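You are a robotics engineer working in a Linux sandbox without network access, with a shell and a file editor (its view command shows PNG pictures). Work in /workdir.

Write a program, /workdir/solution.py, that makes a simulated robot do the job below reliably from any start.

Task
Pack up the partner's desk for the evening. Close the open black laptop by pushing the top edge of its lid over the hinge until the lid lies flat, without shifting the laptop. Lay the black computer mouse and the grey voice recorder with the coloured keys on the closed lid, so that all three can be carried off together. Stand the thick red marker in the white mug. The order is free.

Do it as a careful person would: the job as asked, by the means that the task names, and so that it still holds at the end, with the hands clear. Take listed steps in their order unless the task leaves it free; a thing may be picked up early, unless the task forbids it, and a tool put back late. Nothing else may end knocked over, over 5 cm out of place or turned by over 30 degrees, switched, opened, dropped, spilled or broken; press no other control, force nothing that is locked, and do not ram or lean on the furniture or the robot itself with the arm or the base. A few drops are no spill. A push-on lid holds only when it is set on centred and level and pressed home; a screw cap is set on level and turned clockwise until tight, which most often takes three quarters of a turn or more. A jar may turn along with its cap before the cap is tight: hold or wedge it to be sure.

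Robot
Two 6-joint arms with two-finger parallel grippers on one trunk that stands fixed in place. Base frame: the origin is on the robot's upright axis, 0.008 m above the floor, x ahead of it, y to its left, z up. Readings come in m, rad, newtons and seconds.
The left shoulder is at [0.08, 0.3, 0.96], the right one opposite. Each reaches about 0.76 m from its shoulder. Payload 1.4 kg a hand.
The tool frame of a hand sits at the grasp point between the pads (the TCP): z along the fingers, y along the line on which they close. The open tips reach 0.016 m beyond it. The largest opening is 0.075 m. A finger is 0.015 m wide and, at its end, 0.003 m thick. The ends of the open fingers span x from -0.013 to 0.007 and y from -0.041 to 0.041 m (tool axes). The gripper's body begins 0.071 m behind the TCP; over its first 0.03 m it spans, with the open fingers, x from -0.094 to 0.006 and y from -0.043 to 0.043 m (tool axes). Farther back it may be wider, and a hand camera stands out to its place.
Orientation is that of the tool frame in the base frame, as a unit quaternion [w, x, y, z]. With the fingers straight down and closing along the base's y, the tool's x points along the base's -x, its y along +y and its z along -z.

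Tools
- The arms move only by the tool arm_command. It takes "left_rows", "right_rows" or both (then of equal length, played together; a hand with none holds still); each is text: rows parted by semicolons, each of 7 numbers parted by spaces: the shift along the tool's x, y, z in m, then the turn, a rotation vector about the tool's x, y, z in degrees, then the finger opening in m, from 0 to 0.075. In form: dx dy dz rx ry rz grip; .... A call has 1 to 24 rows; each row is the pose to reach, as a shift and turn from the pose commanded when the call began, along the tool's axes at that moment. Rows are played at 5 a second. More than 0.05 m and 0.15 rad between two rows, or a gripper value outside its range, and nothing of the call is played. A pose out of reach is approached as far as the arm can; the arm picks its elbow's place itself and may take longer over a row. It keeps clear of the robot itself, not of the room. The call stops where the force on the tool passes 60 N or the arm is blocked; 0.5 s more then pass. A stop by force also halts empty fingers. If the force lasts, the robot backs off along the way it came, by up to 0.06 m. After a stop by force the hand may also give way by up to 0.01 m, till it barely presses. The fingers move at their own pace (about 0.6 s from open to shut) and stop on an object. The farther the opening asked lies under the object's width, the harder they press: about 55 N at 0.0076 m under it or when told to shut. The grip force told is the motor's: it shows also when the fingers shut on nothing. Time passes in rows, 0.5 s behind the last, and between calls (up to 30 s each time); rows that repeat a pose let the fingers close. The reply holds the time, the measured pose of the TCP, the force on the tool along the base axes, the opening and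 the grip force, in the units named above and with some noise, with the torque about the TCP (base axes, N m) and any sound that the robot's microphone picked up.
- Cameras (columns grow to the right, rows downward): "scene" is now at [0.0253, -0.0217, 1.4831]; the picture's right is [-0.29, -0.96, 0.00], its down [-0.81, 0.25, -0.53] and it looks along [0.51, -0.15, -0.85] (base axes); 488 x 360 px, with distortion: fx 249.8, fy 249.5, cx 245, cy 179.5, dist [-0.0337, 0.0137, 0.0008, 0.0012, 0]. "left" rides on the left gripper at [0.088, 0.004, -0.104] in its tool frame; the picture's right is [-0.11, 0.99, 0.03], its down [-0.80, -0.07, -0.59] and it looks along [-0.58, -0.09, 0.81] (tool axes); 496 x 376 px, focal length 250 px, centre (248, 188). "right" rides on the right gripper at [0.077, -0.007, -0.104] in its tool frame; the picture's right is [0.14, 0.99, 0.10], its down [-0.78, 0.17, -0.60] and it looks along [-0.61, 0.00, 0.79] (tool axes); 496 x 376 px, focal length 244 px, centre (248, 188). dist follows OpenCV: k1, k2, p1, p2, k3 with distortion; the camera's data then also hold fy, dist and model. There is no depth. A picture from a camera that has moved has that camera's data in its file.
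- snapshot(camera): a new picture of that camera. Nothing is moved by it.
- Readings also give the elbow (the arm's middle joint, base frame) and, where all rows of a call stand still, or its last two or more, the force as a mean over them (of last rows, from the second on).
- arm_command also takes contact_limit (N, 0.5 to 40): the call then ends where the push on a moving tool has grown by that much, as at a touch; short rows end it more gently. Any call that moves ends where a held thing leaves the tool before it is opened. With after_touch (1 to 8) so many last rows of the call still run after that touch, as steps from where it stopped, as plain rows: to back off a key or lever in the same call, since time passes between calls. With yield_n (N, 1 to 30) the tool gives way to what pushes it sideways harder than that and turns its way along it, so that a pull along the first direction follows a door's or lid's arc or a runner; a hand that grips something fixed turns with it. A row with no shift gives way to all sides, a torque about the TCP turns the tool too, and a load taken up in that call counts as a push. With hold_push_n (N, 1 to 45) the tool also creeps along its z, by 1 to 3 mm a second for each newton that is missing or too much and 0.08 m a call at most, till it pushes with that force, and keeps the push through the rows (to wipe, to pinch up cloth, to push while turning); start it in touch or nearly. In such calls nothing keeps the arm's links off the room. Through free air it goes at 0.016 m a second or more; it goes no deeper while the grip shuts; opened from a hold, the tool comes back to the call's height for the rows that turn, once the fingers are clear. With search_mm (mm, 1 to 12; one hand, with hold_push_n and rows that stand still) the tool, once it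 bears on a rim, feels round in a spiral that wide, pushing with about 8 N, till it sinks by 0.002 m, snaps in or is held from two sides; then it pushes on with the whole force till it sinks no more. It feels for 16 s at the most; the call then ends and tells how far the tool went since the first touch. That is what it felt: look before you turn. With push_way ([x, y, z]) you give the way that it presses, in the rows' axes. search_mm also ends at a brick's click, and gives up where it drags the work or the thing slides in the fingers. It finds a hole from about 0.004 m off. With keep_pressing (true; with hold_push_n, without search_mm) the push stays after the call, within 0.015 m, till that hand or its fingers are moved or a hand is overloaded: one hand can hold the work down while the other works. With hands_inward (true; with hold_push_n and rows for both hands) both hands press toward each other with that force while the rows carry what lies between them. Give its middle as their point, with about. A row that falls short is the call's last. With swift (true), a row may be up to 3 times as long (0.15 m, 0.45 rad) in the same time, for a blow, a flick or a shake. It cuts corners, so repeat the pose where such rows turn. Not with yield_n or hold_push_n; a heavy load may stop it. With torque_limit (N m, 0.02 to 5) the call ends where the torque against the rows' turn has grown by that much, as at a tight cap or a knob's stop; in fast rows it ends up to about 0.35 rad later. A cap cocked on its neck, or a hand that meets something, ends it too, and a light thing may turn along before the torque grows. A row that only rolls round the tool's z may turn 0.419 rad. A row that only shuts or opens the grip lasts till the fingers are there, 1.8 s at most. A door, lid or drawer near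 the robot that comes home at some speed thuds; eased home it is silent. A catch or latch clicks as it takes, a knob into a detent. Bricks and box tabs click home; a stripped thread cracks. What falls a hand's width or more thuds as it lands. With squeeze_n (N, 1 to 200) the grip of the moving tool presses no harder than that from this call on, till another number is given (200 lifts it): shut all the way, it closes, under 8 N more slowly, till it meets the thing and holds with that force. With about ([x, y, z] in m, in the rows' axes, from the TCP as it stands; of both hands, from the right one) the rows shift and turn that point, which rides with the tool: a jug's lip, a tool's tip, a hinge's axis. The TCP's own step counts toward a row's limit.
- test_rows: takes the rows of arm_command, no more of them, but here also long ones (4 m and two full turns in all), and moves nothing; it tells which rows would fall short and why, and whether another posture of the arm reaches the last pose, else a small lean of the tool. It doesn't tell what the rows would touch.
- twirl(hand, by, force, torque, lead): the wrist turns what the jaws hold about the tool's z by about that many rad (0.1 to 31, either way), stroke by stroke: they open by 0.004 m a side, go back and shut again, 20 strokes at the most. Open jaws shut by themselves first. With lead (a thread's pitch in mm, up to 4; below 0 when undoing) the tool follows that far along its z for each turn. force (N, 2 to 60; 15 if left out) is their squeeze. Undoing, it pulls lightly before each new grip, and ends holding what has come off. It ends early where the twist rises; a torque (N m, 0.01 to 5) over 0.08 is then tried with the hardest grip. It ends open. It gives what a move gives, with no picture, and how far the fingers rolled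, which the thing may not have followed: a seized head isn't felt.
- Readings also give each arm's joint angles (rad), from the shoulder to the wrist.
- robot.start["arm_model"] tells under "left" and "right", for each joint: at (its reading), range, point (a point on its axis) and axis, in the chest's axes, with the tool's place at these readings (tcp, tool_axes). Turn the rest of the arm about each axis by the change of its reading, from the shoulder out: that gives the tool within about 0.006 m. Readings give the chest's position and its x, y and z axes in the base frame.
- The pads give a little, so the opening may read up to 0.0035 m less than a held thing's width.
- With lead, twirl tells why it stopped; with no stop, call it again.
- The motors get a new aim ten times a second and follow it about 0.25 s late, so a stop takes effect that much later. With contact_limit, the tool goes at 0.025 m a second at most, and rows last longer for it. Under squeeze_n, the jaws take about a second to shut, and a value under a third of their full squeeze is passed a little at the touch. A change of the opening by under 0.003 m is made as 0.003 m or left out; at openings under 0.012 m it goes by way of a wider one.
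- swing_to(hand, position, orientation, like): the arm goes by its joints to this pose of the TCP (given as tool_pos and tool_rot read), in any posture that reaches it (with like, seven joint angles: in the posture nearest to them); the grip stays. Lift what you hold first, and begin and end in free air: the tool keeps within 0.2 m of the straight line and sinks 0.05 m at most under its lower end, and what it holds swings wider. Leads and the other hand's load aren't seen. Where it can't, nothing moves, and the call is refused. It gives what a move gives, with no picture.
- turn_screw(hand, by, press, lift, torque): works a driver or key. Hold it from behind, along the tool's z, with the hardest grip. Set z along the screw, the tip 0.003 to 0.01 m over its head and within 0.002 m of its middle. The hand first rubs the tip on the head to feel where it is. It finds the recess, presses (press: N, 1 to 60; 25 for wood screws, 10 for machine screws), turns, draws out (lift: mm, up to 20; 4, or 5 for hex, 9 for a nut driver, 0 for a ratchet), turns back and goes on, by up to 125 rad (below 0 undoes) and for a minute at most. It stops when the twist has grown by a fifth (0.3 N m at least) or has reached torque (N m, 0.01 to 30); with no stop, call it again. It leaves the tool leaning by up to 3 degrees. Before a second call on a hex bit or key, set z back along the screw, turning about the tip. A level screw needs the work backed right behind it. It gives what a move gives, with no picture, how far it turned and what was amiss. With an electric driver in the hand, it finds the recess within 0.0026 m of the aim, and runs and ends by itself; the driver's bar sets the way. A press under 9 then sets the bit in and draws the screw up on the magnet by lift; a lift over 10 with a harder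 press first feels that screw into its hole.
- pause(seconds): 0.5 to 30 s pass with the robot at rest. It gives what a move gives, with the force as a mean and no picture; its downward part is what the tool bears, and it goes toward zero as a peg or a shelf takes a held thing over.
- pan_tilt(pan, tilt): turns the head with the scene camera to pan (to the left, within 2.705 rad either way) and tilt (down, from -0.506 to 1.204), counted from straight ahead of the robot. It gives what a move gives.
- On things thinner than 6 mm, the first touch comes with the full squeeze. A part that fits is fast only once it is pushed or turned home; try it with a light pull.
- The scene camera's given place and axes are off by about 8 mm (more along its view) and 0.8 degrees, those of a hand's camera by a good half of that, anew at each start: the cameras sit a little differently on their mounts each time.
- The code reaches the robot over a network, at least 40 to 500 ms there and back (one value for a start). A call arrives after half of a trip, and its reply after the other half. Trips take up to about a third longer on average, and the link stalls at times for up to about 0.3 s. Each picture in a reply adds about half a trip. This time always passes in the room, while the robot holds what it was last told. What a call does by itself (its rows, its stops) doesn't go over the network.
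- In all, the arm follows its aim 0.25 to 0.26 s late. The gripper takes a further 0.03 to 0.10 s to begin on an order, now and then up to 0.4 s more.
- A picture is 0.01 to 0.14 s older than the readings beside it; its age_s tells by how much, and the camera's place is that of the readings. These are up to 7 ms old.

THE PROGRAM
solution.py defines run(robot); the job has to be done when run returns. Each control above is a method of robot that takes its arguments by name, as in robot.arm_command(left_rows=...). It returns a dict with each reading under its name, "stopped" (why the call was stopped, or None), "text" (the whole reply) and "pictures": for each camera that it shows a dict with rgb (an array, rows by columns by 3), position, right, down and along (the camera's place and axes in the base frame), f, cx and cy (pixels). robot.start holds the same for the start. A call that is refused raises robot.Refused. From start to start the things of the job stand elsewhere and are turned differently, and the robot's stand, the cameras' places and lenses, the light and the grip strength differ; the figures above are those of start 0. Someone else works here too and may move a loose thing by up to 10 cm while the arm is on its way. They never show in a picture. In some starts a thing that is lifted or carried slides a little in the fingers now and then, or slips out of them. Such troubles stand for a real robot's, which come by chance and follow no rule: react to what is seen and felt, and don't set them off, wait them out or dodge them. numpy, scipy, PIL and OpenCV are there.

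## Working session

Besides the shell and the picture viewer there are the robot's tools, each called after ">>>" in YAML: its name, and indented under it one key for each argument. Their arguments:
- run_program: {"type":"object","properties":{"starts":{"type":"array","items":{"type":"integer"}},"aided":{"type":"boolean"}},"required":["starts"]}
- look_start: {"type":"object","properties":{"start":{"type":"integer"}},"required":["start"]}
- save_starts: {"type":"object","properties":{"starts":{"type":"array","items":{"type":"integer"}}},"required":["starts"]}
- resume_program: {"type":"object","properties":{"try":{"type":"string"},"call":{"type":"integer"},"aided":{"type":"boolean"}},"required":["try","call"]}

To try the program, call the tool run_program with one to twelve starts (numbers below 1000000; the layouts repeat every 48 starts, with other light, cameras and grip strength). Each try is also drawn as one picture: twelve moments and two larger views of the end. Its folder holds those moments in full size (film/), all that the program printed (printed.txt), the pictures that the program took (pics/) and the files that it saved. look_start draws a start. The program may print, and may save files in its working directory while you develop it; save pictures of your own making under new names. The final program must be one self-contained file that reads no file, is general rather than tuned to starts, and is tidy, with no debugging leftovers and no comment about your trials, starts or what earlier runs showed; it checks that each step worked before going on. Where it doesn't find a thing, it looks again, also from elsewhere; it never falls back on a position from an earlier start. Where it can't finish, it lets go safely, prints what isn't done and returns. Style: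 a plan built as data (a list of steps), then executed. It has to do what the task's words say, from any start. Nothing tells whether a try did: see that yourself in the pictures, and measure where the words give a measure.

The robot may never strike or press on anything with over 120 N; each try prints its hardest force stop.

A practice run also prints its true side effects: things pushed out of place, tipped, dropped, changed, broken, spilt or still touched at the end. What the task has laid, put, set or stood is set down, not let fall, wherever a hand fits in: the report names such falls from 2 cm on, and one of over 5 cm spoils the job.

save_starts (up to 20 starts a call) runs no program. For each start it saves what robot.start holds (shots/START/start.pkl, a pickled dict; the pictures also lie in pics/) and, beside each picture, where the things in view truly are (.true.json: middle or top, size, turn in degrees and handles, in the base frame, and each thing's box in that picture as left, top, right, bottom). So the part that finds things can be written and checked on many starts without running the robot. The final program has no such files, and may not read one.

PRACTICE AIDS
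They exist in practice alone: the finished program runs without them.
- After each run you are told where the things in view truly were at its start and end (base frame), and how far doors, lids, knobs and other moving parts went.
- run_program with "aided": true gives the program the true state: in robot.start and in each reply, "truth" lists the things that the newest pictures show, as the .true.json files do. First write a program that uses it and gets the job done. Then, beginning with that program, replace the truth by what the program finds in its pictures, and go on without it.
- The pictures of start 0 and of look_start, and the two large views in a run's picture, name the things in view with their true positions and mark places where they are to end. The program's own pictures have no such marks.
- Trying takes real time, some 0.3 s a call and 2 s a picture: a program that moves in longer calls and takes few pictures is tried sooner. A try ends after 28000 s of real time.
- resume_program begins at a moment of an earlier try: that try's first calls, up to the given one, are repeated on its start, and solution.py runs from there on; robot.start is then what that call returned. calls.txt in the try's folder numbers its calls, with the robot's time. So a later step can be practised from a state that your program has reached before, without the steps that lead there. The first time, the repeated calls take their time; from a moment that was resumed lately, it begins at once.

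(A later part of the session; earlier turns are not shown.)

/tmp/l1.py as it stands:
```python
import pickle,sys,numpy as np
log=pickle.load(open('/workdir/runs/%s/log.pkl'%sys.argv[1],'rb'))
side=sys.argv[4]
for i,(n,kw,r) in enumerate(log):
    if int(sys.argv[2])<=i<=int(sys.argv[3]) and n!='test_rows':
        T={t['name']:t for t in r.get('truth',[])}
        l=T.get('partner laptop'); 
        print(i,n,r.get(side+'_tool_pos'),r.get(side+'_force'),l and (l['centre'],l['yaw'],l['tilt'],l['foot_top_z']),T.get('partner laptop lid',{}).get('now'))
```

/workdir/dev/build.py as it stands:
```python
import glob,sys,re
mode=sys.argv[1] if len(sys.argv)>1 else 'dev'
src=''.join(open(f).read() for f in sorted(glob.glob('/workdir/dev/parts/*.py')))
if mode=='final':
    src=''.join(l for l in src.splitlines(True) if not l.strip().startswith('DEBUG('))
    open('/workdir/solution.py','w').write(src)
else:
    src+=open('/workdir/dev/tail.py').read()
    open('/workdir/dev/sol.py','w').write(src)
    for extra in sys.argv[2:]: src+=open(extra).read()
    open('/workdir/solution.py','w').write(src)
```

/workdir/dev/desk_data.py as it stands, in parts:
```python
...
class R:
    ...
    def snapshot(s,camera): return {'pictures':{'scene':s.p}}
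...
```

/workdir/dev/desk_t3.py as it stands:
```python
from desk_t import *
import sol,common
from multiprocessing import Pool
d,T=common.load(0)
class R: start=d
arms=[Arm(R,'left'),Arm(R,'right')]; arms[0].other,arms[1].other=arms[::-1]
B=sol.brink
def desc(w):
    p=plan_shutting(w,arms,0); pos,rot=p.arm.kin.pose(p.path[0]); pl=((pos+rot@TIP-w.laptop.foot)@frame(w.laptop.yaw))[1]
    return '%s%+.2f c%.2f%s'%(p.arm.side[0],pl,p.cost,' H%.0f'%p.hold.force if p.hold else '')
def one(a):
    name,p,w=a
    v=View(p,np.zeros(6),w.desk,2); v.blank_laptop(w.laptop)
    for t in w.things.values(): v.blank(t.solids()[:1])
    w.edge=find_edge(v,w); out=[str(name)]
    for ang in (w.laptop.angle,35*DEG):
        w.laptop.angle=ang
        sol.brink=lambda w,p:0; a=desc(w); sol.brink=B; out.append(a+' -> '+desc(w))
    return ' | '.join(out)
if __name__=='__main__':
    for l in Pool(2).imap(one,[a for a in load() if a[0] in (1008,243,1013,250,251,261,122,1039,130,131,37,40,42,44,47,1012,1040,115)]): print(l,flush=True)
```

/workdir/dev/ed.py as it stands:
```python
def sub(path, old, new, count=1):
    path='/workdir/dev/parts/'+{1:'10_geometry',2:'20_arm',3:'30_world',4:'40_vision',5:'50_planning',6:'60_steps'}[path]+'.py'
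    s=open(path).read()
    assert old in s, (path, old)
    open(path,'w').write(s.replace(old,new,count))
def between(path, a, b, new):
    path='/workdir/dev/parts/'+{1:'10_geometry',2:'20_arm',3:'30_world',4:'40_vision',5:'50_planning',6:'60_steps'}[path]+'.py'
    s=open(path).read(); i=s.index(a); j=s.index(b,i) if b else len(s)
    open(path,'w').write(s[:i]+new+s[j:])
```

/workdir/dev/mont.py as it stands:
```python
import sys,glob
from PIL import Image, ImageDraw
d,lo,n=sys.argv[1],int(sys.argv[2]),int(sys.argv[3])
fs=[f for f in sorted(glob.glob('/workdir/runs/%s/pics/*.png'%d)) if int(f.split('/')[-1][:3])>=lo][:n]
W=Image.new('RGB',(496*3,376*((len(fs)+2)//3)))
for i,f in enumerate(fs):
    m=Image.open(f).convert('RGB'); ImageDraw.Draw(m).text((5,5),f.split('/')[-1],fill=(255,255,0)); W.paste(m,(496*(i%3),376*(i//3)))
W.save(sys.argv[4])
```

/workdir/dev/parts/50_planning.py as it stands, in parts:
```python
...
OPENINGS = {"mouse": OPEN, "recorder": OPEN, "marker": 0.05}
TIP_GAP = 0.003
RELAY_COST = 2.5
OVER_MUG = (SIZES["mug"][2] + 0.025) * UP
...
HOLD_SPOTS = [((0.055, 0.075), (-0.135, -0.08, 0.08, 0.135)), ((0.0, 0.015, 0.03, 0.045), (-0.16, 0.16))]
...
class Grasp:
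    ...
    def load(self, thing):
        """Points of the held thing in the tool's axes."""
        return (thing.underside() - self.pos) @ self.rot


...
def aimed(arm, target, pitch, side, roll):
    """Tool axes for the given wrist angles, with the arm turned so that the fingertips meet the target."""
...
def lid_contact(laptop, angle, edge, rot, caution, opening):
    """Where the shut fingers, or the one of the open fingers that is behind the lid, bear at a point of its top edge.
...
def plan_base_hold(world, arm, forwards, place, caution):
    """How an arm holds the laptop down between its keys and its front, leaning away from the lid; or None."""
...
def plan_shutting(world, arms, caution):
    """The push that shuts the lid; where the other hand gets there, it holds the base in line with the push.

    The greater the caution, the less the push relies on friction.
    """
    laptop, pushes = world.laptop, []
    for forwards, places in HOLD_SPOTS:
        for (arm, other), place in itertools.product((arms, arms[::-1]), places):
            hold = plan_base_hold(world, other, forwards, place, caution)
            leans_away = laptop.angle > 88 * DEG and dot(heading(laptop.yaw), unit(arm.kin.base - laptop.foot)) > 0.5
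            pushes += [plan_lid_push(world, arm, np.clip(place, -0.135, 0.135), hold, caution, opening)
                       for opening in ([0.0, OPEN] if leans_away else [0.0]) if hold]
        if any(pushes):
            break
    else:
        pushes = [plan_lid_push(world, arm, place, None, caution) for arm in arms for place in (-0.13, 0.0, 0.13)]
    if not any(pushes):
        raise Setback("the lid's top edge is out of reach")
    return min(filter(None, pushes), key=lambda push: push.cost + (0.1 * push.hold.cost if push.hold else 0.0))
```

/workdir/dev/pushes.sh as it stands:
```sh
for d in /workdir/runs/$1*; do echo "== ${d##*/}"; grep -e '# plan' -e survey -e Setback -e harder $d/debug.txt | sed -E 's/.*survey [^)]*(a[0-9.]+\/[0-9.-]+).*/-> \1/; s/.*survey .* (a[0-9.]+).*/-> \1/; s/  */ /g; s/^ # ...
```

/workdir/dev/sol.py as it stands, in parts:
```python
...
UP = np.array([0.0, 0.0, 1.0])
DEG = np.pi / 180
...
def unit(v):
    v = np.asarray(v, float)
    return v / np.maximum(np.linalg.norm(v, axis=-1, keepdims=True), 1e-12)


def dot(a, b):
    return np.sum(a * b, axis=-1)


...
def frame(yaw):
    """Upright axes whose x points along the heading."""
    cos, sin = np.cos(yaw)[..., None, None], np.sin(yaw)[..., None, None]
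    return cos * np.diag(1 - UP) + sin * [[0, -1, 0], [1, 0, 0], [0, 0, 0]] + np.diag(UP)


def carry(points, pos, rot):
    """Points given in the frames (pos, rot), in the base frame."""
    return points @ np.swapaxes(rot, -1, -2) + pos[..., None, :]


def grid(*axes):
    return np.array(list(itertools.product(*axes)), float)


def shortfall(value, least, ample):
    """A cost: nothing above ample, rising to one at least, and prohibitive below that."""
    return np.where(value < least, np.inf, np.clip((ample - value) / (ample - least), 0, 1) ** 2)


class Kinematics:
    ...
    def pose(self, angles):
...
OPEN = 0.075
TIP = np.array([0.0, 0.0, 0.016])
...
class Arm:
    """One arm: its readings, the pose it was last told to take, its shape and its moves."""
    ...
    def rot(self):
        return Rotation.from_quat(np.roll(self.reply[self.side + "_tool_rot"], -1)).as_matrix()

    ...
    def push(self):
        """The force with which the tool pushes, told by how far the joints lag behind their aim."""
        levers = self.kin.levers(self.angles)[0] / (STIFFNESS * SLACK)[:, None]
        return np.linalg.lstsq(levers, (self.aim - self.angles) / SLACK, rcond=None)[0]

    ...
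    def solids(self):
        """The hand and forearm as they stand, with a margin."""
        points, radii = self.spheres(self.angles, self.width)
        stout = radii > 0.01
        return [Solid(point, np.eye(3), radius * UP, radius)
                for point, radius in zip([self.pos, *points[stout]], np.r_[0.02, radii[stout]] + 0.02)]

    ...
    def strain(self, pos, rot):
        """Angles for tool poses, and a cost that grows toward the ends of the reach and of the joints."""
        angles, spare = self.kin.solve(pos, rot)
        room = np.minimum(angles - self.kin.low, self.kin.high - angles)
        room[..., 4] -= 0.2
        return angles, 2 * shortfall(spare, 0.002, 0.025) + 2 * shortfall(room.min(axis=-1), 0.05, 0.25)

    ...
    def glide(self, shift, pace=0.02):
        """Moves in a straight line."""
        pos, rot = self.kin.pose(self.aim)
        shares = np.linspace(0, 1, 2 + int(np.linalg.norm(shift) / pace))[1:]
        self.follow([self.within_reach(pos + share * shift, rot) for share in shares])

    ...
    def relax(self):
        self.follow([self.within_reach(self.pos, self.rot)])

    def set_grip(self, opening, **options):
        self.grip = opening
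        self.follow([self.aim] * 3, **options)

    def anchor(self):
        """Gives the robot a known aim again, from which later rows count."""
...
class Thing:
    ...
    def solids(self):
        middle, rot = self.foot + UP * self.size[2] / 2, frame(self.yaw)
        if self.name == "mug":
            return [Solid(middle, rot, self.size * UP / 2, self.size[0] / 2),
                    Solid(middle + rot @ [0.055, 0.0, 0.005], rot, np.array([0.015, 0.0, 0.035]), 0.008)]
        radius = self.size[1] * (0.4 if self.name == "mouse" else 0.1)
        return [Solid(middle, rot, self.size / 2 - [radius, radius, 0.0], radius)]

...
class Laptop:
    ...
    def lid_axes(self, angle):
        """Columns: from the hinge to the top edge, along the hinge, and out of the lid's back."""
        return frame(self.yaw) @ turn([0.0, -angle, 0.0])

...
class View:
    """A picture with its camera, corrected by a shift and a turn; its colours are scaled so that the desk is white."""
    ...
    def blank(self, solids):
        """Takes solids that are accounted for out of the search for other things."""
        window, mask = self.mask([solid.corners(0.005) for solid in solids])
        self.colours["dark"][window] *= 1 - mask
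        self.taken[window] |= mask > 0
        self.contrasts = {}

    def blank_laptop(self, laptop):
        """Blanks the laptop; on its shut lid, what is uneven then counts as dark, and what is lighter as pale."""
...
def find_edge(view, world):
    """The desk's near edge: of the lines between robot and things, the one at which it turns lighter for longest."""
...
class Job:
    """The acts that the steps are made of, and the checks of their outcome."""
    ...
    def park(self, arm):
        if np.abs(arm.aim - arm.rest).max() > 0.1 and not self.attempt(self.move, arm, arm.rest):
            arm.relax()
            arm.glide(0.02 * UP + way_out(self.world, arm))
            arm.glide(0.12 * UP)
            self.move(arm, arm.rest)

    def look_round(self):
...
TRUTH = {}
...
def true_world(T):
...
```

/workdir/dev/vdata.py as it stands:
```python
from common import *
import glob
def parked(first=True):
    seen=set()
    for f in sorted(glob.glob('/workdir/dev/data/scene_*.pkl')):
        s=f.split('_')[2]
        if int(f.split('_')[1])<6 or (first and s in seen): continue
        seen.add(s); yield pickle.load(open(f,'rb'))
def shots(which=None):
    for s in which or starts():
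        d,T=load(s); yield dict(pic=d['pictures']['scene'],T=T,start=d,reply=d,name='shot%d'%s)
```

```bash
cd /workdir; awk '/STEP shut/{f=1} /STEP lay the voice/{exit} f' runs/056_start88/debug.txt | grep -v -e cand -e "red in" | cut -c1-200 | head -90; grep -B6 -A3 "did not get" runs/056_start1040/debug.txt | cut -c1-250
```

```text
  # STEP shut the laptop
  # plan right 0.075 0.9389 [30.2  39.55  0.55]
  #    held [ 0. -1.  2.] [-0.4  0.6 -7.8]
  # miss 0.001
  #    lid 102 [ 4. -0.] [-3.  0. -3.] 1 104.4
  #    held [ 0.  0. -0.] [  2.2  -1.4 -16.5]
  #    lid 100 [ 5. -0.] [-4. -0. -3.] 0 102.3
  #    lid 97 [2. 1.] [-5. -0. -3.] 0 99.6
  #    lid 94 [2. 1.] [-5. -0. -4.] 0 96.6
  #    lid 89 [2. 3.] [-5.  0. -4.] 0 92.5
  #    lid 82 [1. 4.] [-2.  1. -4.] 0 84.0
  #    lid 76 [-16.   4.] [ 1. -1. -2.] 0 77.3
  #    lid 72 [-19.   6.] [ 1. -0. -2.] 0 70.6
  #    snap 77 scene
  # survey L(1,-7,0|-1 a92.0/92.8) rec(0,-1,0|4) mug(-2,-3,0|17) mar(5,-4,0|1) mou(3,-1,0|-2)
  # STEP shut the laptop
  # plan right 0.0 0.6282 [17.41 36.02  0.55]
  #    held [-1. -1.  3.] [ 0.9 -1.1 -8.3]
  # miss 0.0012
  #    lid 92 [-0. -0.] [-1.  0. -3.] 1 90.1
  #    held [-4. -1. -2.] [  0.2  -1.6 -15.4]
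  #    lid 89 [-0.  0.] [-3.  0. -3.] 0 86.9
  #    lid 83 [-4. -0.] [-3.  0. -2.] 0 79.8
  #    lid 76 [-12.   2.] [ 0.  1. -2.] 0 73.0
  #    lid 70 [-19.   4.] [ 3.  0. -2.] 0 67.5
  #    lid 63 [-23.   4.] [ 2.  0. -1.] 0 63.2
  #    lid 57 [-15.   5.] [ 1.  1. -2.] 0 58.7
  #    lid 52 [-10.   5.] [ 0.  0. -1.] 0 54.0
  #    lid 44 [-10.   5.] [ 1.  0. -1.] 0 45.6
  #    lid 38 [-15.   7.] [ 1.  0. -1.] 0 41.2
  #    lid 36 [-10.   7.] [ 1.  1. -2.] 0 36.3
  #    snap 124 scene
  # survey L(-1,-6,0|-0 a36.1/35.8) rec(2,-6,0|-2) mug(-2,-3,0|-3) mar(5,-4,0|1) mou(3,-1,0|-2)
  # STEP shut the laptop
  # plan right 0.0 0.197 None
  # miss -0.004
  #    lid 34 [5. 3.] [-0.  0.  0.] 0 33.9
  #    lid 32 [5. 4.] [-1. -0. -1.] 0 31.5
  #    lid 29 [5. 4.] [-0.  1. -1.] 0 28.6
  #    lid 26 [5. 4.] [-1.  0. -3.] 0 25.9
  #    lid 23 [5. 4.] [-0.  0. -3.] 0 22.3
  #    lid 19 [5. 4.] [-0.  1. -3.] 0 18.8
  #    lid 15 [6. 5.] [-0.  0. -3.] 0 14.6
  #    lid 11 [7. 6.] [-0.  1. -4.] 0 10.5
  #    lid 6 [6. 7.] [ 0.  0. -5.] 0 6.2
  #    lid 2 [5. 9.] [ 0.  1. -3.] 0 1.3
  # call 151 ['heard: thud']
  #    lid 0 [ 4. 10.] [ 0. -1. -6.] 0 -0.0
  #    lid 0 [2. 9.] [ 0. -0. -8.] 1 -0.0
  #    lid 0 [ 2. 10.] [ 0. -0. -9.] 2 -0.0
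  #    lid 0 [ 1. 10.] [  0.  -0. -11.] 3 -0.0
  #    lid 0 [ 1. 10.] [  0.  -0. -14.] 4 -0.0
  #    snap 164 scene
  # survey L(1,-6,0|-1 a0.0/-0.0) rec(0,-3,0|4) mug(-1,-2,0|-3) mar(5,-4,0|0) mou(3,-1,0|-2)
  #    lid 84 [-7. -5.] [ -4.  -1. -20.] 1 88.4
  #    lid 84 [-8. -5.] [ -4.  -1. -20.] 2 88.2
  #    lid 84 [-7. -5.] [ -3.  -1. -20.] 3 88.2
  #    held [  1.   6. -13.] [ 14.2   2.1 -30.4]
  #    harder 24 [-15.  -1.  -1.] [17.0, 0.7, 16.1] 84.1
  # call 111 ["right hand out of reach, approached as far as the arm can: row 6 (row 6: the arm would meet the robot's body; short by 0.0 m and 0.0 rad)"]
Setback: the right arm did not get to where it was sent
  #    snap 124 scene
  #    cand laptop known 0.57042414 79.5264
  #    cand recorder 0.23 [ 0.37 -0.02]
```

```bash
cd /workdir/dev; cat > lapmove.py <<'E'
import pickle,sys,numpy as np
log=pickle.load(open('/workdir/runs/%s/log.pkl'%sys.argv[1],'rb'))
last=None
for i,(n,kw,r) in enumerate(log):
    T={t['name']:t for t in r.get('truth',[])}
    l=T.get('partner laptop')
    if l:
        c=np.array(l['centre'])
        if last is not None and np.linalg.norm(c-last)>0.002: print(i,n,list(kw)[:1],l['centre'],l['yaw'],l['tilt'],T.get('partner laptop lid',{}).get('now'))
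        last=c
E
python3 lapmove.py 056_start88; python3 /tmp/l1.py 056_start88 66 77 right;  python3 /tmp/l1.py 056_start88 70 77 left
```

```text
69 arm_command ['right_rows'] [0.451, -0.321, 0.809] -159.0 27 97.1
70 arm_command ['right_rows'] [0.46, -0.325, 0.748] -165.0 0 92.8
66 arm_command [0.5063, -0.3108, 0.9336] [-4.8, -0.9, -1.5] ([0.524, -0.218, 0.749], -128.0, 1, [0.739, 0.759]) 70.5
67 arm_command [0.5113, -0.3189, 0.9405] [-10.8, -2.7, -6.8] ([0.524, -0.218, 0.749], -128.0, 1, [0.739, 0.759]) 73.2
68 arm_command [0.5128, -0.3196, 0.9481] [-8.3, -4.1, -16.6] ([0.524, -0.218, 0.75], -128.0, 1, [0.739, 0.76]) 75.3
69 arm_command [0.3119, -0.4195, 1.0208] [10.6, 0.0, -12.5] ([0.451, -0.321, 0.809], -159.0, 27, [0.705, 0.913]) 97.1
70 arm_command [0.2204, -0.4365, 0.9788] [1.4, -2.7, 3.4] ([0.46, -0.325, 0.748], -165.0, 0, [0.739, 0.757]) 92.8
71 arm_command [0.2204, -0.4365, 0.9788] [0.6, -2.0, 2.2] ([0.46, -0.325, 0.748], -165.0, 0, [0.739, 0.757]) 92.8
72 arm_command [0.2204, -0.4365, 0.9788] [0.9, -3.1, 2.1] ([0.46, -0.325, 0.748], -165.0, 0, [0.739, 0.757]) 92.8
73 arm_command [0.2204, -0.4365, 0.9788] [0.9, -2.5, 2.5] ([0.46, -0.325, 0.748], -165.0, 0, [0.739, 0.757]) 92.8
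74 arm_command [0.2204, -0.4365, 0.9788] [1.1, -0.9, 1.6] ([0.46, -0.325, 0.748], -165.0, 0, [0.739, 0.757]) 92.8
75 arm_command [0.2204, -0.4365, 0.9788] [1.1, -2.8, 1.5] ([0.46, -0.325, 0.748], -165.0, 0, [0.739, 0.757]) 92.8
76 arm_command [0.2204, -0.4365, 0.9788] [1.7, -1.3, 0.9] ([0.46, -0.325, 0.748], -165.0, 0, [0.739, 0.757]) 92.8
77 snapshot None None ([0.46, -0.325, 0.748], -165.0, 0, [0.739, 0.757]) 92.8
70 arm_command [0.3696, -0.2708, 0.7687] [-5.7, -2.0, 15.2] ([0.46, -0.325, 0.748], -165.0, 0, [0.739, 0.757]) 92.8
71 arm_command [0.3696, -0.275, 0.776] [0.5, -0.5, -0.4] ([0.46, -0.325, 0.748], -165.0, 0, [0.739, 0.757]) 92.8
72 arm_command [0.3654, -0.2676, 0.7828] [-0.5, 0.7, -3.1] ([0.46, -0.325, 0.748], -165.0, 0, [0.739, 0.757]) 92.8
73 arm_command [0.3267, -0.2264, 0.7892] [5.0, -8.7, -2.3] ([0.46, -0.325, 0.748], -165.0, 0, [0.739, 0.757]) 92.8
74 arm_command [0.4883, 0.0654, 0.863] [1.3, -0.5, -1.7] ([0.46, -0.325, 0.748], -165.0, 0, [0.739, 0.757]) 92.8
75 arm_command [0.4002, 0.3489, 0.9255] [4.1, -0.3, 0.1] ([0.46, -0.325, 0.748], -165.0, 0, [0.739, 0.757]) 92.8
76 arm_command [0.2221, 0.4349, 0.9809] [2.9, -0.2, 0.7] ([0.46, -0.325, 0.748], -165.0, 0, [0.739, 0.757]) 92.8
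77 snapshot None None ([0.46, -0.325, 0.748], -165.0, 0, [0.739, 0.757]) 92.8
```

```bash
cd /workdir/dev; cat > straddle.py <<'E'
import pickle,sys,glob,re,numpy as np
from sol import *
for d in sorted(glob.glob('/workdir/runs/0[45]*')):
    try: txt=open(d+'/debug.txt').read()
    except: continue
    ms=list(re.finditer(r'# plan (\w+) 0.075.*?snap (\d+) scene',txt,re.S))
    if not ms: continue
    log=pickle.load(open(d+'/log.pkl','rb'))
    if 'truth' not in log[0][2]: continue
    class R: start=log[0][2]
    for m in ms:
        side,end=m[1],int(m[2]); arm=Arm(R,side)
        k=max(i for i in range(end) if log[i][0]=='test_rows')+1
        print(d.split('/')[-1])
        for i in range(k,k+5):
            r=log[i][2]; arm.reply=r; T={t['name']:t for t in r.get('truth',[])}
            if 'partner laptop lid' not in T or 'partner laptop' not in T: continue
            L=true_world(T).laptop; ax=L.lid_axes(L.angle); edge=L.hinge+L.LENGTH*ax[:,0]
            tips=(carry(grid([0.0],[-.0375,.0375],[.016]),arm.pos,arm.rot)-edge)@ax
            print('  ',i,'%.0f'%(L.angle/DEG),'z',np.round(arm.rot[:,2]@ax,2),'tips(rad,back)',np.round(tips[:,[0,2]]*1000).astype(int).tolist(),r[side+'_force'])
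E
python3 straddle.py | tail -64
```

```text
   74 73 z [-0.97  0.06  0.22] tips(rad,back) [[-27, 21], [-42, -50]] [0.9, 0.9, 1.0]
   75 73 z [-0.98  0.06  0.21] tips(rad,back) [[-6, 40], [-20, -31]] [-10.5, -5.7, -4.5]
   76 73 z [-0.98  0.07  0.21] tips(rad,back) [[34, 42], [20, -29]] [-5.4, -2.0, -1.3]
   77 73 z [-0.99  0.17  0.02] tips(rad,back) [[87, -73], [75, -109]] [6.4, 0.2, 3.5]
049_start200
   83 73 z [-0.91  0.37  0.18] tips(rad,back) [[-30, -66], [-11, 5]] [4.5, 0.9, 7.9]
   84 73 z [-0.91  0.37  0.19] tips(rad,back) [[-29, -62], [-9, 9]] [-8.5, 5.0, -3.8]
   85 73 z [-0.92  0.36  0.18] tips(rad,back) [[-11, -59], [8, 12]] [4.9, -4.0, 0.2]
   86 73 z [-0.92  0.36  0.16] tips(rad,back) [[28, -69], [46, 3]] [-0.3, 0.2, -1.6]
   87 73 z [-0.99  0.03  0.13] tips(rad,back) [[21, -124], [25, -79]] [4.6, 0.7, 1.0]
049_start99
   69 75 z [-0.98  0.17  0.14] tips(rad,back) [[-45, 12], [-53, -62]] [12.0, 2.9, 7.4]
   70 75 z [-0.97  0.17  0.16] tips(rad,back) [[-43, 15], [-53, -58]] [-8.6, -5.7, -3.0]
   71 75 z [-0.97  0.17  0.15] tips(rad,back) [[-22, 35], [-31, -39]] [-9.3, -4.0, -4.6]
   72 75 z [-0.97  0.17  0.15] tips(rad,back) [[17, 47], [8, -26]] [-12.3, -4.9, -5.6]
   73 75 z [-0.98  0.18  0.  ] tips(rad,back) [[116, -106], [104, -148]] [3.5, -0.3, 1.1]
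055_start1013
   86 74 z [-0.93  0.22  0.28] tips(rad,back) [[-32, 5], [-53, -67]] [10.2, -9.1, 15.8]
   87 74 z [-0.93  0.22  0.31] tips(rad,back) [[-27, 13], [-50, -58]] [-3.6, -3.2, -1.5]
   88 74 z [-0.93  0.22  0.29] tips(rad,back) [[-8, 30], [-30, -42]] [-6.3, -4.2, -4.1]
   89 74 z [-0.93  0.23  0.29] tips(rad,back) [[30, 40], [9, -31]] [-11.0, -5.9, -4.6]
   90 74 z [-0.97  0.24  0.07] tips(rad,back) [[71, -57], [54, -108]] [4.1, 0.7, 2.3]
056_start1012
   65 66 z [-1.   -0.05  0.01] tips(rad,back) [[-62, 11], [-63, -64]] [12.3, 4.9, 3.8]
   66 66 z [-1.   -0.05  0.02] tips(rad,back) [[-62, 13], [-64, -62]] [-0.3, -0.3, 0.2]
   67 66 z [-1.   -0.05  0.02] tips(rad,back) [[-42, 38], [-44, -37]] [-0.5, 0.8, 0.3]
   68 66 z [-1.   -0.05  0.02] tips(rad,back) [[-5, 49], [-7, -25]] [-5.6, -3.0, -1.6]
   69 66 z [-0.98  0.13 -0.11] tips(rad,back) [[118, -143], [110, -159]] [6.1, -0.3, 4.9]
056_start1013
   81 69 z [-1.    0.04  0.08] tips(rad,back) [[-43, 2], [-49, -73]] [10.1, -9.4, 13.0]
   82 69 z [-0.99  0.04  0.11] tips(rad,back) [[-43, 9], [-51, -66]] [-4.3, -3.7, -1.5]
   83 69 z [-1.    0.04  0.09] tips(rad,back) [[-22, 27], [-28, -48]] [-9.6, -5.9, -3.3]
   84 69 z [-0.99 -0.01  0.13] tips(rad,back) [[15, 49], [5, -25]] [-0.3, 0.1, 1.1]
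   85 69 z [-0.99  0.09  0.06] tips(rad,back) [[87, 21], [79, -18]] [6.3, -0.3, 5.7]
056_start1040
   109 88 z [-0.82  0.35  0.46] tips(rad,back) [[-38, 16], [-75, -49]] [16.8, 0.2, 12.1]
   110 84 z [-0.84  0.35  0.4 ] tips(rad,back) [[-39, 14], [-72, -54]] [17.0, 0.7, 16.1]
   111 81 z [-0.86  0.36  0.37] tips(rad,back) [[-40, 12], [-70, -57]] [16.0, -1.1, 17.7]
   112 81 z [-0.84  0.36  0.4 ] tips(rad,back) [[-34, 19], [-67, -49]] [2.3, 2.3, 1.6]
   113 81 z [-0.84  0.36  0.4 ] tips(rad,back) [[-34, 19], [-67, -48]] [-1.1, -1.5, -0.1]
056_start147
   68 70 z [-0.98  0.17  0.02] tips(rad,back) [[-51, 11], [-50, -63]] [11.1, 5.5, 4.4]
   69 70 z [-0.98  0.17  0.03] tips(rad,back) [[-51, 13], [-51, -60]] [-2.5, -1.5, -1.2]
   70 70 z [-0.98  0.18  0.03] tips(rad,back) [[-31, 35], [-31, -38]] [-9.8, -4.6, -3.3]
   71 70 z [-0.98  0.17  0.03] tips(rad,back) [[7, 50], [7, -23]] [-9.8, -4.2, -4.0]
   72 70 z [-0.98  0.14  0.11] tips(rad,back) [[144, 26], [132, -40]] [3.3, 1.6, 2.7]
056_start149
   67 68 z [-0.96  0.23  0.13] tips(rad,back) [[-42, 12], [-51, -62]] [3.3, -2.6, 7.1]
   68 68 z [-0.96  0.24  0.14] tips(rad,back) [[-41, 14], [-50, -60]] [-8.7, -7.2, -2.0]
   69 68 z [-0.96  0.24  0.14] tips(rad,back) [[-23, 37], [-32, -38]] [-9.4, -6.5, -4.7]
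   70 68 z [-0.96  0.23  0.14] tips(rad,back) [[15, 53], [6, -22]] [-7.6, -3.9, -3.8]
   71 68 z [-0.98  0.18  0.07] tips(rad,back) [[138, 20], [124, -20]] [0.1, 0.0, -0.5]
056_start88
   65 71 z [-0.95  0.22  0.24] tips(rad,back) [[-62, 24], [-78, -48]] [12.0, 3.0, 0.3]
   66 70 z [-0.95  0.22  0.24] tips(rad,back) [[-62, 25], [-78, -48]] [-4.8, -0.9, -1.5]
   67 73 z [-0.94  0.25  0.23] tips(rad,back) [[-59, 27], [-75, -46]] [-10.8, -2.7, -6.8]
   68 75 z [-0.94  0.27  0.23] tips(rad,back) [[-53, 23], [-68, -50]] [-8.3, -4.1, -16.6]
   69 97 z [-0.92  0.1   0.37] tips(rad,back) [[4, -69], [-24, -138]] [10.6, 0.0, -12.5]
056_start90
   78 74 z [-0.92  0.23  0.31] tips(rad,back) [[-26, 12], [-50, -60]] [11.8, -1.2, 12.4]
   79 73 z [-0.92  0.23  0.33] tips(rad,back) [[-23, 17], [-48, -54]] [6.5, 4.1, 1.0]
   80 73 z [-0.92  0.23  0.32] tips(rad,back) [[-2, 35], [-27, -35]] [-5.9, -2.7, -2.5]
   81 73 z [-0.92  0.22  0.32] tips(rad,back) [[39, 47], [14, -23]] [-7.1, -2.8, -3.3]
   82 73 z [-0.97  0.23  0.1 ] tips(rad,back) [[97, -31], [79, -68]] [7.3, 0.2, 5.5]
```

```bash
cd /workdir/dev; sed -n 62,70p ../runs/056_start88/calls.txt; cat > exp_leave.py <<'E'


def _run(robot):
    job = Job(robot); arm = job.arms[1]
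    arm.anchor()
    def tell(): print(np.round(arm.pos*1000), np.round((arm.kin.pose(arm.aim)[0]-arm.pos)*1000), np.round(arm.push,1), TRUTH['partner laptop lid']['now'], TRUTH['partner laptop']['centre'])
    robot.snapshot(camera='right'); robot.snapshot(camera='scene'); robot.snapshot(camera='left'); tell()
    for k in range(5):
        arm.glide(-0.02*arm.rot[:,2]); tell()
    robot.snapshot(camera='right')
E
python3 build.py dev exp_leave.py
```

```text
62 113.6 s test_rows
63 114.9 s arm_command
64 115.3 s test_rows
65 116.5 s arm_command
66 117.6 s arm_command
67 119.0 s arm_command
68 120.5 s arm_command
69 125.2 s arm_command
70 129.9 s arm_command
```

>>> resume_program:
  try: "056_start88"
  call: 65
  aided: true

```text
start 88: the program ran to its end; ended at 129 s after 13 calls; force stops 0; side effects: partner laptop was pushed out of place; partner laptop is still touched; partner laptop lid is still touched; picture: runs/057_start88/film.png
truly, at the start (base frame, m): partner laptop lid middle [0.645, -0.312, 0.879], turned to 105.0 degrees (shut 0.0, open 105.0); computer mouse middle [0.612, 0.142, 0.761], turned -162.0 degrees; partner laptop middle [0.524, -0.218, 0.749], turned -128.0 degrees; voice recorder middle [0.422, 0.115, 0.753], turned -65.0 degrees; marker middle [0.4, 0.252, 0.751], turned -6.0 degrees; mug middle [0.565, 0.292, 0.789], turned 153.0 degrees; partner laptop print key middle [0.467, -0.363, 0.756], slid to -0.0 (shut 0.0, open 0.002); partner laptop power key middle [0.509, -0.396, 0.756], slid to -0.0 (shut 0.0, open 0.002); voice recorder record key middle [0.418, 0.113, 0.765], slid to -0.0 (shut 0.0, open 0.002); voice recorder stop key middle [0.398, 0.103, 0.765], slid to -0.0 (shut 0.0, open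 0.002); voice recorder play key middle [0.378, 0.094, 0.765], slid to -0.0 (shut 0.0, open 0.002); summons sheet middle [0.774, 0.482, 0.742], its own corners [[0.611, 0.564, 0.742], [0.642, 0.357, 0.742], [0.936, 0.4, 0.742], [0.905, 0.608, 0.742]], 100% lying open
truly, at the end (base frame, m): partner laptop lid middle [0.582, -0.248, 0.918], turned to 76.5 degrees (shut 0.0, open 105.0); computer mouse middle [0.612, 0.142, 0.761], turned -162.0 degrees; partner laptop middle [0.528, -0.211, 0.771], turned -124.0 degrees; voice recorder middle [0.422, 0.115, 0.753], turned -65.0 degrees; marker middle [0.4, 0.252, 0.751], turned -6.0 degrees; mug middle [0.565, 0.292, 0.789], turned 153.0 degrees; partner laptop print key middle [0.478, -0.358, 0.786], slid to -0.0 (shut 0.0, open 0.002); partner laptop power key middle [0.522, -0.387, 0.796], slid to -0.0 (shut 0.0, open 0.002); costs sheet middle [0.839, -0.167, 0.742], its own corners [[0.88, -0.086, 0.742], [0.776, -0.102, 0.742], [0.798, -0.248, 0.742], [0.902, -0.233, 0.742]], 100% lying open
truly, parts that move: partner laptop lid turns from 0 (shut) to 105 (open) degrees: 105 at the start, 70.1 to 105.4 on the way, 76.5 at the end; partner laptop print key slides from 0 (shut) to 2 (open) mm: -0 at the start, -0 to -0 on the way, -0 at the end; partner laptop power key slides from 0 (shut) to 2 (open) mm: -0 at the start, -0 to -0 on the way, -0 at the end; voice recorder record key slides from 0 (shut) to 2 (open) mm: -0 at the start, -0 to -0 on the way, -0 at the end; voice recorder stop key slides from 0 (shut) to 2 (open) mm: -0 at the start, -0 to -0 on the way, -0 at the end; voice recorder play key slides from 0 (shut) to 2 (open) mm: -0 at the start, -0 to -0 on the way, -0 at the end
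[ 506. -312.  934.] [-0.  1.  0.] [-0.2  0.4  0.1] 70.5 [0.524, -0.218, 0.749]
[ 502. -308.  935.] [-2.  8. 16.] [-3.1  4.1  5.3] 70.3 [0.524, -0.218, 0.749]
[ 495. -302.  939.] [ 0. 12. 28.] [-2.8  6.1  8.6] 70.1 [0.524, -0.218, 0.751]
[ 487. -296.  946.] [ 3. 16. 38.] [-3.1  7.9 11.6] 70.5 [0.524, -0.218, 0.755]
[ 483. -286.  957.] [ 2. 17. 43.] [-2.7  8.7 12.9] 72.5 [0.526, -0.213, 0.761]
[ 479. -278.  976.] [ 2. 19. 40.] [-2.3  9.4 13.2] 76.5 [0.528, -0.211, 0.771]
```

```bash
cd /workdir/dev; ls ../runs/057_start88/pics/*.png; python3 mont.py 057_start88 1 6 /tmp/m.png; python3 - <<'E'
import pickle,numpy as np
from sol import *
log=pickle.load(open('/workdir/runs/056_start88/log.pkl','rb'))
class R: start=log[0][2]
arm=Arm(R,'right')
for i in (59,61,63,65,66,67,68):
    r=log[i][2]; arm.reply=r; T={t['name']:t for t in r.get('truth',[])}
    L=true_world(T).laptop; ax=L.lid_axes(L.angle); edge=L.hinge+L.LENGTH*ax[:,0]
    e=(edge-arm.pos)@arm.rot; d=ax[:,1]@arm.rot
    print(i,[np.round((e+d*(x-e[0])/d[0])*1000).tolist() for x in (0.08,0.0,-0.05,-0.094)],'corner',np.round((e+0.18*d)*1000),np.round((e-0.18*d)*1000))
E
```

```text
../runs/057_start88/pics/084_left.png
../runs/057_start88/pics/085_right.png
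../runs/057_start88/pics/087_scene.png
../runs/057_start88/pics/089_right.png
../runs/057_start88/pics/090_scene.png
../runs/057_start88/pics/091_left.png
../runs/057_start88/pics/098_right.png
59 [[80.0, -42.0, -14.0], [0.0, -40.0, -31.0], [-50.0, -38.0, -42.0], [-94.0, -37.0, -52.0]] corner [102. -42.  -9.] [-250.  -34.  -85.]
61 [[80.0, -37.0, -31.0], [0.0, -38.0, -49.0], [-50.0, -39.0, -60.0], [-94.0, -39.0, -70.0]] corner [108. -37. -25.] [-244.  -41. -103.]
63 [[80.0, -28.0, -31.0], [0.0, -34.0, -50.0], [-50.0, -38.0, -63.0], [-94.0, -41.0, -74.0]] corner [108. -26. -24.] [-240.  -53. -110.]
65 [[80.0, -19.0, -33.0], [0.0, -29.0, -51.0], [-50.0, -35.0, -62.0], [-94.0, -40.0, -72.0]] corner [107. -15. -27.] [-241.  -59. -106.]
66 [[80.0, -19.0, -34.0], [0.0, -28.0, -52.0], [-50.0, -34.0, -63.0], [-94.0, -39.0, -73.0]] corner [107. -15. -27.] [-242.  -57. -107.]
67 [[80.0, -15.0, -29.0], [0.0, -26.0, -50.0], [-50.0, -32.0, -62.0], [-94.0, -38.0, -74.0]] corner [104. -12. -23.] [-242.  -57. -112.]
68 [[80.0, -17.0, -21.0], [0.0, -27.0, -43.0], [-50.0, -34.0, -57.0], [-94.0, -40.0, -69.0]] corner [103. -13. -14.] [-241.  -60. -110.]
```

View /tmp/m.png

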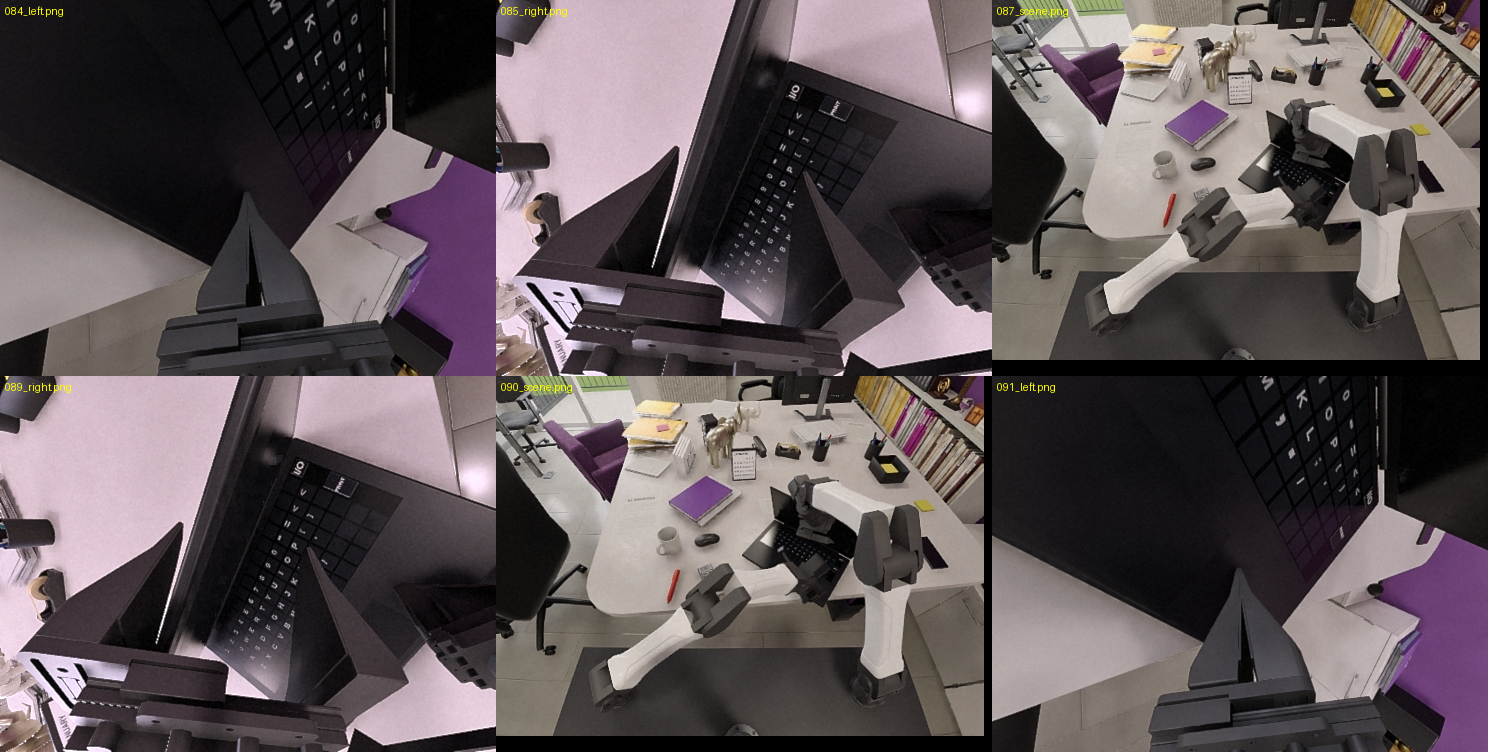

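```bash
cd /workdir/dev; cat > exp_leave.py <<'E'


def _run(robot):
    job = Job(robot); arm = job.arms[1]
    arm.anchor()
    def tell(w):
        L=true_world(TRUTH).laptop; ax=L.lid_axes(L.angle); edge=L.hinge+L.LENGTH*ax[:,0]
        e=(edge-arm.pos)@arm.rot; d=ax[:,1]@arm.rot
        print(w,[np.round((e+d*(x-e[0])/d[0])*1000)[1:].tolist() for x in (0.0,-0.094)], np.round(arm.push), TRUTH['partner laptop lid']['now'], TRUTH['partner laptop']['centre'][2], arm.width, arm.reply['right_grasp_force'])
    tell('start')
    arm.glide(-0.03*arm.rot[:,2]); tell('pull')
    for g in (0.068,0.055,0.075):
        arm.set_grip(g); tell(g)
    arm.glide(-0.01*arm.rot[:,2]); tell('pull')
E
python3 build.py dev exp_leave.py
```

```text
(no output)
```

>>> resume_program:
  try: "056_start88"
  call: 65
  aided: true

```text
start 88: the program ran to its end; ended at 136 s after 9 calls; force stops 0; side effects: partner laptop is still touched; picture: runs/058_start88/film.png
truly, at the start (base frame, m): partner laptop lid middle [0.645, -0.312, 0.879], turned to 105.0 degrees (shut 0.0, open 105.0); computer mouse middle [0.612, 0.142, 0.761], turned -162.0 degrees; partner laptop middle [0.524, -0.218, 0.749], turned -128.0 degrees; voice recorder middle [0.422, 0.115, 0.753], turned -65.0 degrees; marker middle [0.4, 0.252, 0.751], turned -6.0 degrees; mug middle [0.565, 0.292, 0.789], turned 153.0 degrees; partner laptop print key middle [0.467, -0.363, 0.756], slid to -0.0 (shut 0.0, open 0.002); partner laptop power key middle [0.509, -0.396, 0.756], slid to -0.0 (shut 0.0, open 0.002); voice recorder record key middle [0.418, 0.113, 0.765], slid to -0.0 (shut 0.0, open 0.002); voice recorder stop key middle [0.398, 0.103, 0.765], slid to -0.0 (shut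 0.0, open 0.002); voice recorder play key middle [0.378, 0.094, 0.765], slid to -0.0 (shut 0.0, open 0.002); summons sheet middle [0.774, 0.482, 0.742], its own corners [[0.611, 0.564, 0.742], [0.642, 0.357, 0.742], [0.936, 0.4, 0.742], [0.905, 0.608, 0.742]], 100% lying open
truly, at the end (base frame, m): partner laptop lid middle [0.586, -0.264, 0.878], turned to 70.5 degrees (shut 0.0, open 105.0); computer mouse middle [0.612, 0.142, 0.761], turned -162.0 degrees; partner laptop middle [0.523, -0.216, 0.749], turned -127.0 degrees; voice recorder middle [0.422, 0.115, 0.753], turned -65.0 degrees; marker middle [0.4, 0.252, 0.751], turned -6.0 degrees; mug middle [0.565, 0.292, 0.789], turned 153.0 degrees; partner laptop print key middle [0.468, -0.362, 0.755], slid to -0.0 (shut 0.0, open 0.002); partner laptop power key middle [0.511, -0.393, 0.756], slid to -0.0 (shut 0.0, open 0.002); costs sheet middle [0.839, -0.167, 0.742], its own corners [[0.88, -0.086, 0.742], [0.776, -0.102, 0.742], [0.798, -0.248, 0.742], [0.902, -0.233, 0.742]], 100% lying open
truly, parts that move: partner laptop lid turns from 0 (shut) to 105 (open) degrees: 105 at the start, 70.1 to 105 on the way, 70.5 at the end; partner laptop print key slides from 0 (shut) to 2 (open) mm: -0 at the start, -0 to -0 on the way, -0 at the end; partner laptop power key slides from 0 (shut) to 2 (open) mm: -0 at the start, -0 to -0 on the way, -0 at the end; voice recorder record key slides from 0 (shut) to 2 (open) mm: -0 at the start, -0 to -0 on the way, -0 at the end; voice recorder stop key slides from 0 (shut) to 2 (open) mm: -0 at the start, -0 to -0 on the way, -0 at the end; voice recorder play key slides from 0 (shut) to 2 (open) mm: -0 at the start, -0 to -0 on the way, -0 at the end
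start [[-28.0, -52.0], [-39.0, -73.0]] [-0.  0.  0.] 70.5 0.749 0.0752 0.3
pull [[-32.0, -46.0], [-42.0, -69.0]] [-4.  5.  7.] 70.1 0.75 0.0752 0.6
0.068 [[-35.0, -47.0], [-40.0, -71.0]] [-3.  5.  7.] 70.5 0.749 0.0728 29.7
0.055 [[-35.0, -47.0], [-40.0, -71.0]] [-4.  5.  7.] 70.8 0.749 0.0724 52.0
0.075 [[-27.0, -27.0], [-35.0, -50.0]] [-1.  2.  2.] 70.6 0.749 0.0752 0.1
pull [[-31.0, -20.0], [-42.0, -43.0]] [-1.  1.  2.] 70.5 0.749 0.0752 0.0
```

```bash
cd /workdir/dev; cat > /tmp/e3.py <<'E'
import sys; sys.path.insert(0,'/workdir/dev')
from ed import *
sub(5,'''TIP_GAP = 0.003
''','''# Opened wider than this, the fingers have a slot at their roots in which the lid's edge can jam.
STRADDLE = 0.067
TIP_GAP = 0.003
''')
sub(5,'''([0.0, OPEN] if leans_away else [0.0])''','''([0.0, STRADDLE] if leans_away else [0.0])''')
sub(6,'''        arm.relax()
        arm.glide(0.03 * unit(UP + self''','''        arm.relax()
        if push.opening:
            arm.glide(-0.03 * arm.rot[:, 2])
            arm.set_grip(OPEN)
        arm.glide(0.03 * unit(UP + self''')
E
python3 /tmp/e3.py; python3 build.py dev; cat > desk_t4.py <<'E'
from desk_t3 import *
def desc(w,c):
    try: p=plan_shutting(w,arms,c)
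    except Setback: return 'NONE'
    pos,rot=p.arm.kin.pose(p.path[0]); pl=((pos+rot@TIP-w.laptop.foot)@frame(w.laptop.yaw))[1]
    return '%s%+.2f o%.3f c%.2f%s'%(p.arm.side[0],pl,p.opening,p.cost,' H%.0f'%p.hold.force if p.hold else '')
def one(a):
    name,p,w=a
    v=View(p,np.zeros(6),w.desk,2); v.blank_laptop(w.laptop)
    for t in w.things.values(): v.blank(t.solids()[:1])
    w.edge=find_edge(v,w); out=[str(name)]
    for s in (0.075,0.067): sol.STRADDLE=s; out.append(desc(w,0))
    return ' | '.join(out)
if __name__=='__main__':
    for l in Pool(2).imap(one,[a for a in load() if a[0] in (243,1012,1013,1016,104,112,261,122,1040,37,39,40,42,43,44,47)]): print(l,flush=True)
E
OMP_NUM_THREADS=1 python3 desk_t4.py
```

```text
243 | r-0.14 o0.075 c1.07 H33 | r-0.14 o0.067 c1.07 H33
1012 | r-0.08 o0.075 c1.43 H33 | r-0.08 o0.067 c1.43 H33
1013 | r-0.13 o0.075 c1.13 H33 | r-0.13 o0.067 c1.14 H33
104 | l-0.13 o0.075 c1.62 H33 | l-0.13 o0.067 c1.62 H33
1016 | NONE | NONE
112 | r-0.13 o0.075 c1.18 H33 | r-0.14 o0.067 c1.17 H33
261 | r+0.08 o0.000 c1.16 H33 | r+0.08 o0.000 c1.16 H33
122 | r-0.08 o0.075 c1.15 H33 | r-0.08 o0.067 c1.14 H33
1040 | r-0.08 o0.075 c0.88 H33 | r-0.08 o0.067 c0.88 H33
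37 | r+0.08 o0.075 c0.95 H33 | r+0.08 o0.067 c0.96 H33
39 | r-0.08 o0.075 c1.14 H32 | r-0.08 o0.067 c1.13 H32
40 | r+0.08 o0.075 c0.93 H30 | r+0.08 o0.067 c0.94 H30
42 | r-0.08 o0.075 c0.94 H33 | r-0.08 o0.067 c0.92 H33
43 | r+0.08 o0.075 c1.47 H19 | r+0.08 o0.067 c1.48 H19
44 | r-0.13 o0.075 c1.30 H33 | r-0.14 o0.067 c1.30 H33
47 | r-0.08 o0.075 c0.80 H33 | r-0.08 o0.067 c0.80 H33
```

```bash
cd /workdir/dev; cat > desk_t5.py <<'E'
from desk_t4 import *
d,T=common.load(8); W=true_world(T); W.edge=np.array([0.35,0.03,0.])
def one(a):
    dx,ang=a; w=replace(W,laptop=replace(W.laptop,foot=W.laptop.foot+[dx,0,0],angle=ang*DEG))
    return str(a)+' '+' | '.join(desc(w,c) for c in (0,1,2))
if __name__=='__main__':
    print(W.laptop,[(a[0],a[2].laptop) for a in load() if a[0]==1016])
    for l in Pool(2).imap(one,[(dx,105) for dx in (0,.01,.02,.03,.04)]+[(0.01,108)]): print(l,flush=True)
E
OMP_NUM_THREADS=1 python3 desk_t5.py; grep -h "survey" ../runs/049_start{104,152,200}/debug.txt | grep -E "a(10|9)" | cut -c1-50
```

```text
Laptop(foot=array([ 0.589, -0.122,  0.759]), yaw=-3.001966313430247, angle=1.8325957145940461) [(1016, Laptop(foot=array([ 0.6009, -0.1092,  0.75  ]), yaw=np.float64(3.2797292858098417), angle=np.float64(1.8858186289313816)))]
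(0, 105) NONE | NONE | NONE
(0.01, 105) NONE | NONE | NONE
(0.02, 105) NONE | NONE | NONE
(0.03, 105) NONE | NONE | NONE
(0.04, 105) NONE | NONE | NONE
(0.01, 108) NONE | NONE | NONE
  # survey L(-5,7,-9|1 a103.1/105.0) rec(-9,4,-9|-
  # survey L(0,2,-1|0 a100.3/105.0) rec(-2,2,-1|-3
  # survey L(-1,2,-1|0 a100.0/104.6) rec(-2,2,-1|2
  # survey L(0,3,-1|0 a99.1/103.7) rec(-2,0,-1|-7)
  # survey L(3,1,-2|0 a101.6/105.0) rec(0,3,-2|1) 
  # survey L(23,7,-9|0 a107.2/105.0) rec(17,9,-9|-
  # survey L(3,6,-1|0 a101.9/105.0) rec(-1,1,-1|-3
```

```bash
cd /workdir/dev; cat > desk_t6.py <<'E'
from desk_t4 import *
d,T=common.load(8); W=true_world(T); W.edge=np.array([0.35,0.03,0.])
wrists = grid(np.radians(np.arange(99, 2, -3.0)), np.linspace(-0.8, 0.8, 9), np.linspace(-1.6, 1.6, 9))
for dx in (-0.01,0,0.01,0.02,0.03):
  laptop=replace(W.laptop,foot=W.laptop.foot+[dx,0,0]); angle=laptop.angle; opening=0.067
  for arm in arms:
    for place in (-0.135,-0.08,0.08,0.135):
      out=[]
      for caution in (0,2):
        radial, along, back = laptop.lid_axes(angle).T
        edge = laptop.hinge + laptop.LENGTH * radial + place * along
        rot = aimed(arm, edge, *wrists.T)
        pos, free, slant = lid_contact(laptop, angle, edge, rot, caution, opening)
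        postures, cost = arm.strain(pos, rot)
        cost = np.maximum(cost, arm.strain(pos + 0.015 * free, rot)[1])
        tips = carry(grid([0.0], [-opening / 2, opening / 2], TIP[2:]), pos, rot)
        cost += 3 * shortfall(np.abs(dot(rot[..., 1], free)), 0.9, 1.0)
        cost += 10 * shortfall(np.linalg.norm(np.cross(along, rot[..., 2]), axis=-1), 0.6, 0.9)
        ok=np.isfinite(cost); t=dot(edge - tips, back).max(axis=1)
        out.append((int(ok.sum()),round(slant[ok].min(initial=9)/DEG),round(1000*t[ok].max(initial=-1))))
      if dx==0 or out[0][1]<95: print(dx,arm.side,place,out,dx==0 and bool(plan_base_hold(W,arm.other,HOLD_SPOTS[0][0],place,0)))
E
python3 desk_t6.py; bash pushes.sh 049_start104;  bash pushes.sh 049_start152; bash pushes.sh 049_start200
```

```text
-0.01 left -0.135 [(139, 72, -10), (103, 76, -27)] False
-0.01 left -0.08 [(22, 90, -32), (0, 516, -1000)] False
-0.01 right -0.08 [(75, 87, -33), (12, 94, -49)] False
-0.01 right 0.08 [(199, 76, -17), (134, 82, -38)] False
-0.01 right 0.135 [(196, 76, -17), (134, 82, -37)] False
0 left -0.135 [(100, 78, -20), (61, 85, -40)] True
0 left -0.08 [(0, 516, -1000), (0, 516, -1000)] True
0 left 0.08 [(0, 516, -1000), (0, 516, -1000)] True
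0 left 0.135 [(0, 516, -1000), (0, 516, -1000)] True
0 right -0.135 [(0, 516, -1000), (0, 516, -1000)] True
0 right -0.08 [(23, 93, -37), (0, 516, -1000)] True
0 right 0.08 [(136, 82, -26), (80, 85, -42)] True
0 right 0.135 [(136, 82, -26), (77, 85, -42)] True
0.01 left -0.135 [(63, 84, -28), (13, 94, -47)] False
0.01 right 0.08 [(88, 85, -30), (20, 94, -50)] False
0.01 right 0.135 [(85, 85, -30), (19, 94, -50)] False
0.02 left -0.135 [(17, 93, -35), (0, 516, -1000)] False
0.02 right 0.08 [(30, 91, -38), (0, 516, -1000)] False
0.02 right 0.135 [(28, 94, -38), (0, 516, -1000)] False
== 049_start104

 plan left 0.075 1.598 [33.12 40.31 0.55] !the fingers slipped off the  -> a100.0/104.6 
 plan left 0.075 2.1103 [33.12 44.04 0.55] !the fingers slipped off the  -> a99.1/103.7 
 plan left 0.075 2.6387 [33.12 43.08 0.55] !the left arm did not get to  -> a79.5/81.9 
 plan right 0.0 1.8153 [16.44 39.48 0. ] h20:80.5 h24:78.4 !stopped in row 8 (right hand -> a73.8/75.7 
 plan right 0.0 1.4921 [16.45 37.76 0. ] h20:72.4 h24:70.9 !stopped in row 8 (right hand -> a67.3/69.0 
 plan right 0.0 0.9813 [13.27 39.27 0. ] !the left arm did not get to  -> a47.6/48.7 
 plan left 0.0 0.4414 None -> a0.0/-0.0 

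== 049_start152

 plan left 0.075 1.749 [33.12 41.65 0.55] -> a70.7/72.1 
 plan right 0.0 1.1127 [17.27 38.71 0.55] -> a37.9/37.8 
 plan right 0.0 0.3211 None -> a0.0/-0.0 

== 049_start200

 plan left 0.075 1.7677 [33.12 41.87 0.55] -> a71.1/72.7 
 plan right 0.0 1.0523 [17.34 39.14 0.55] -> a35.2/34.7 
 plan right 0.0 0.3005 None -> a0.0/-0.0 
```

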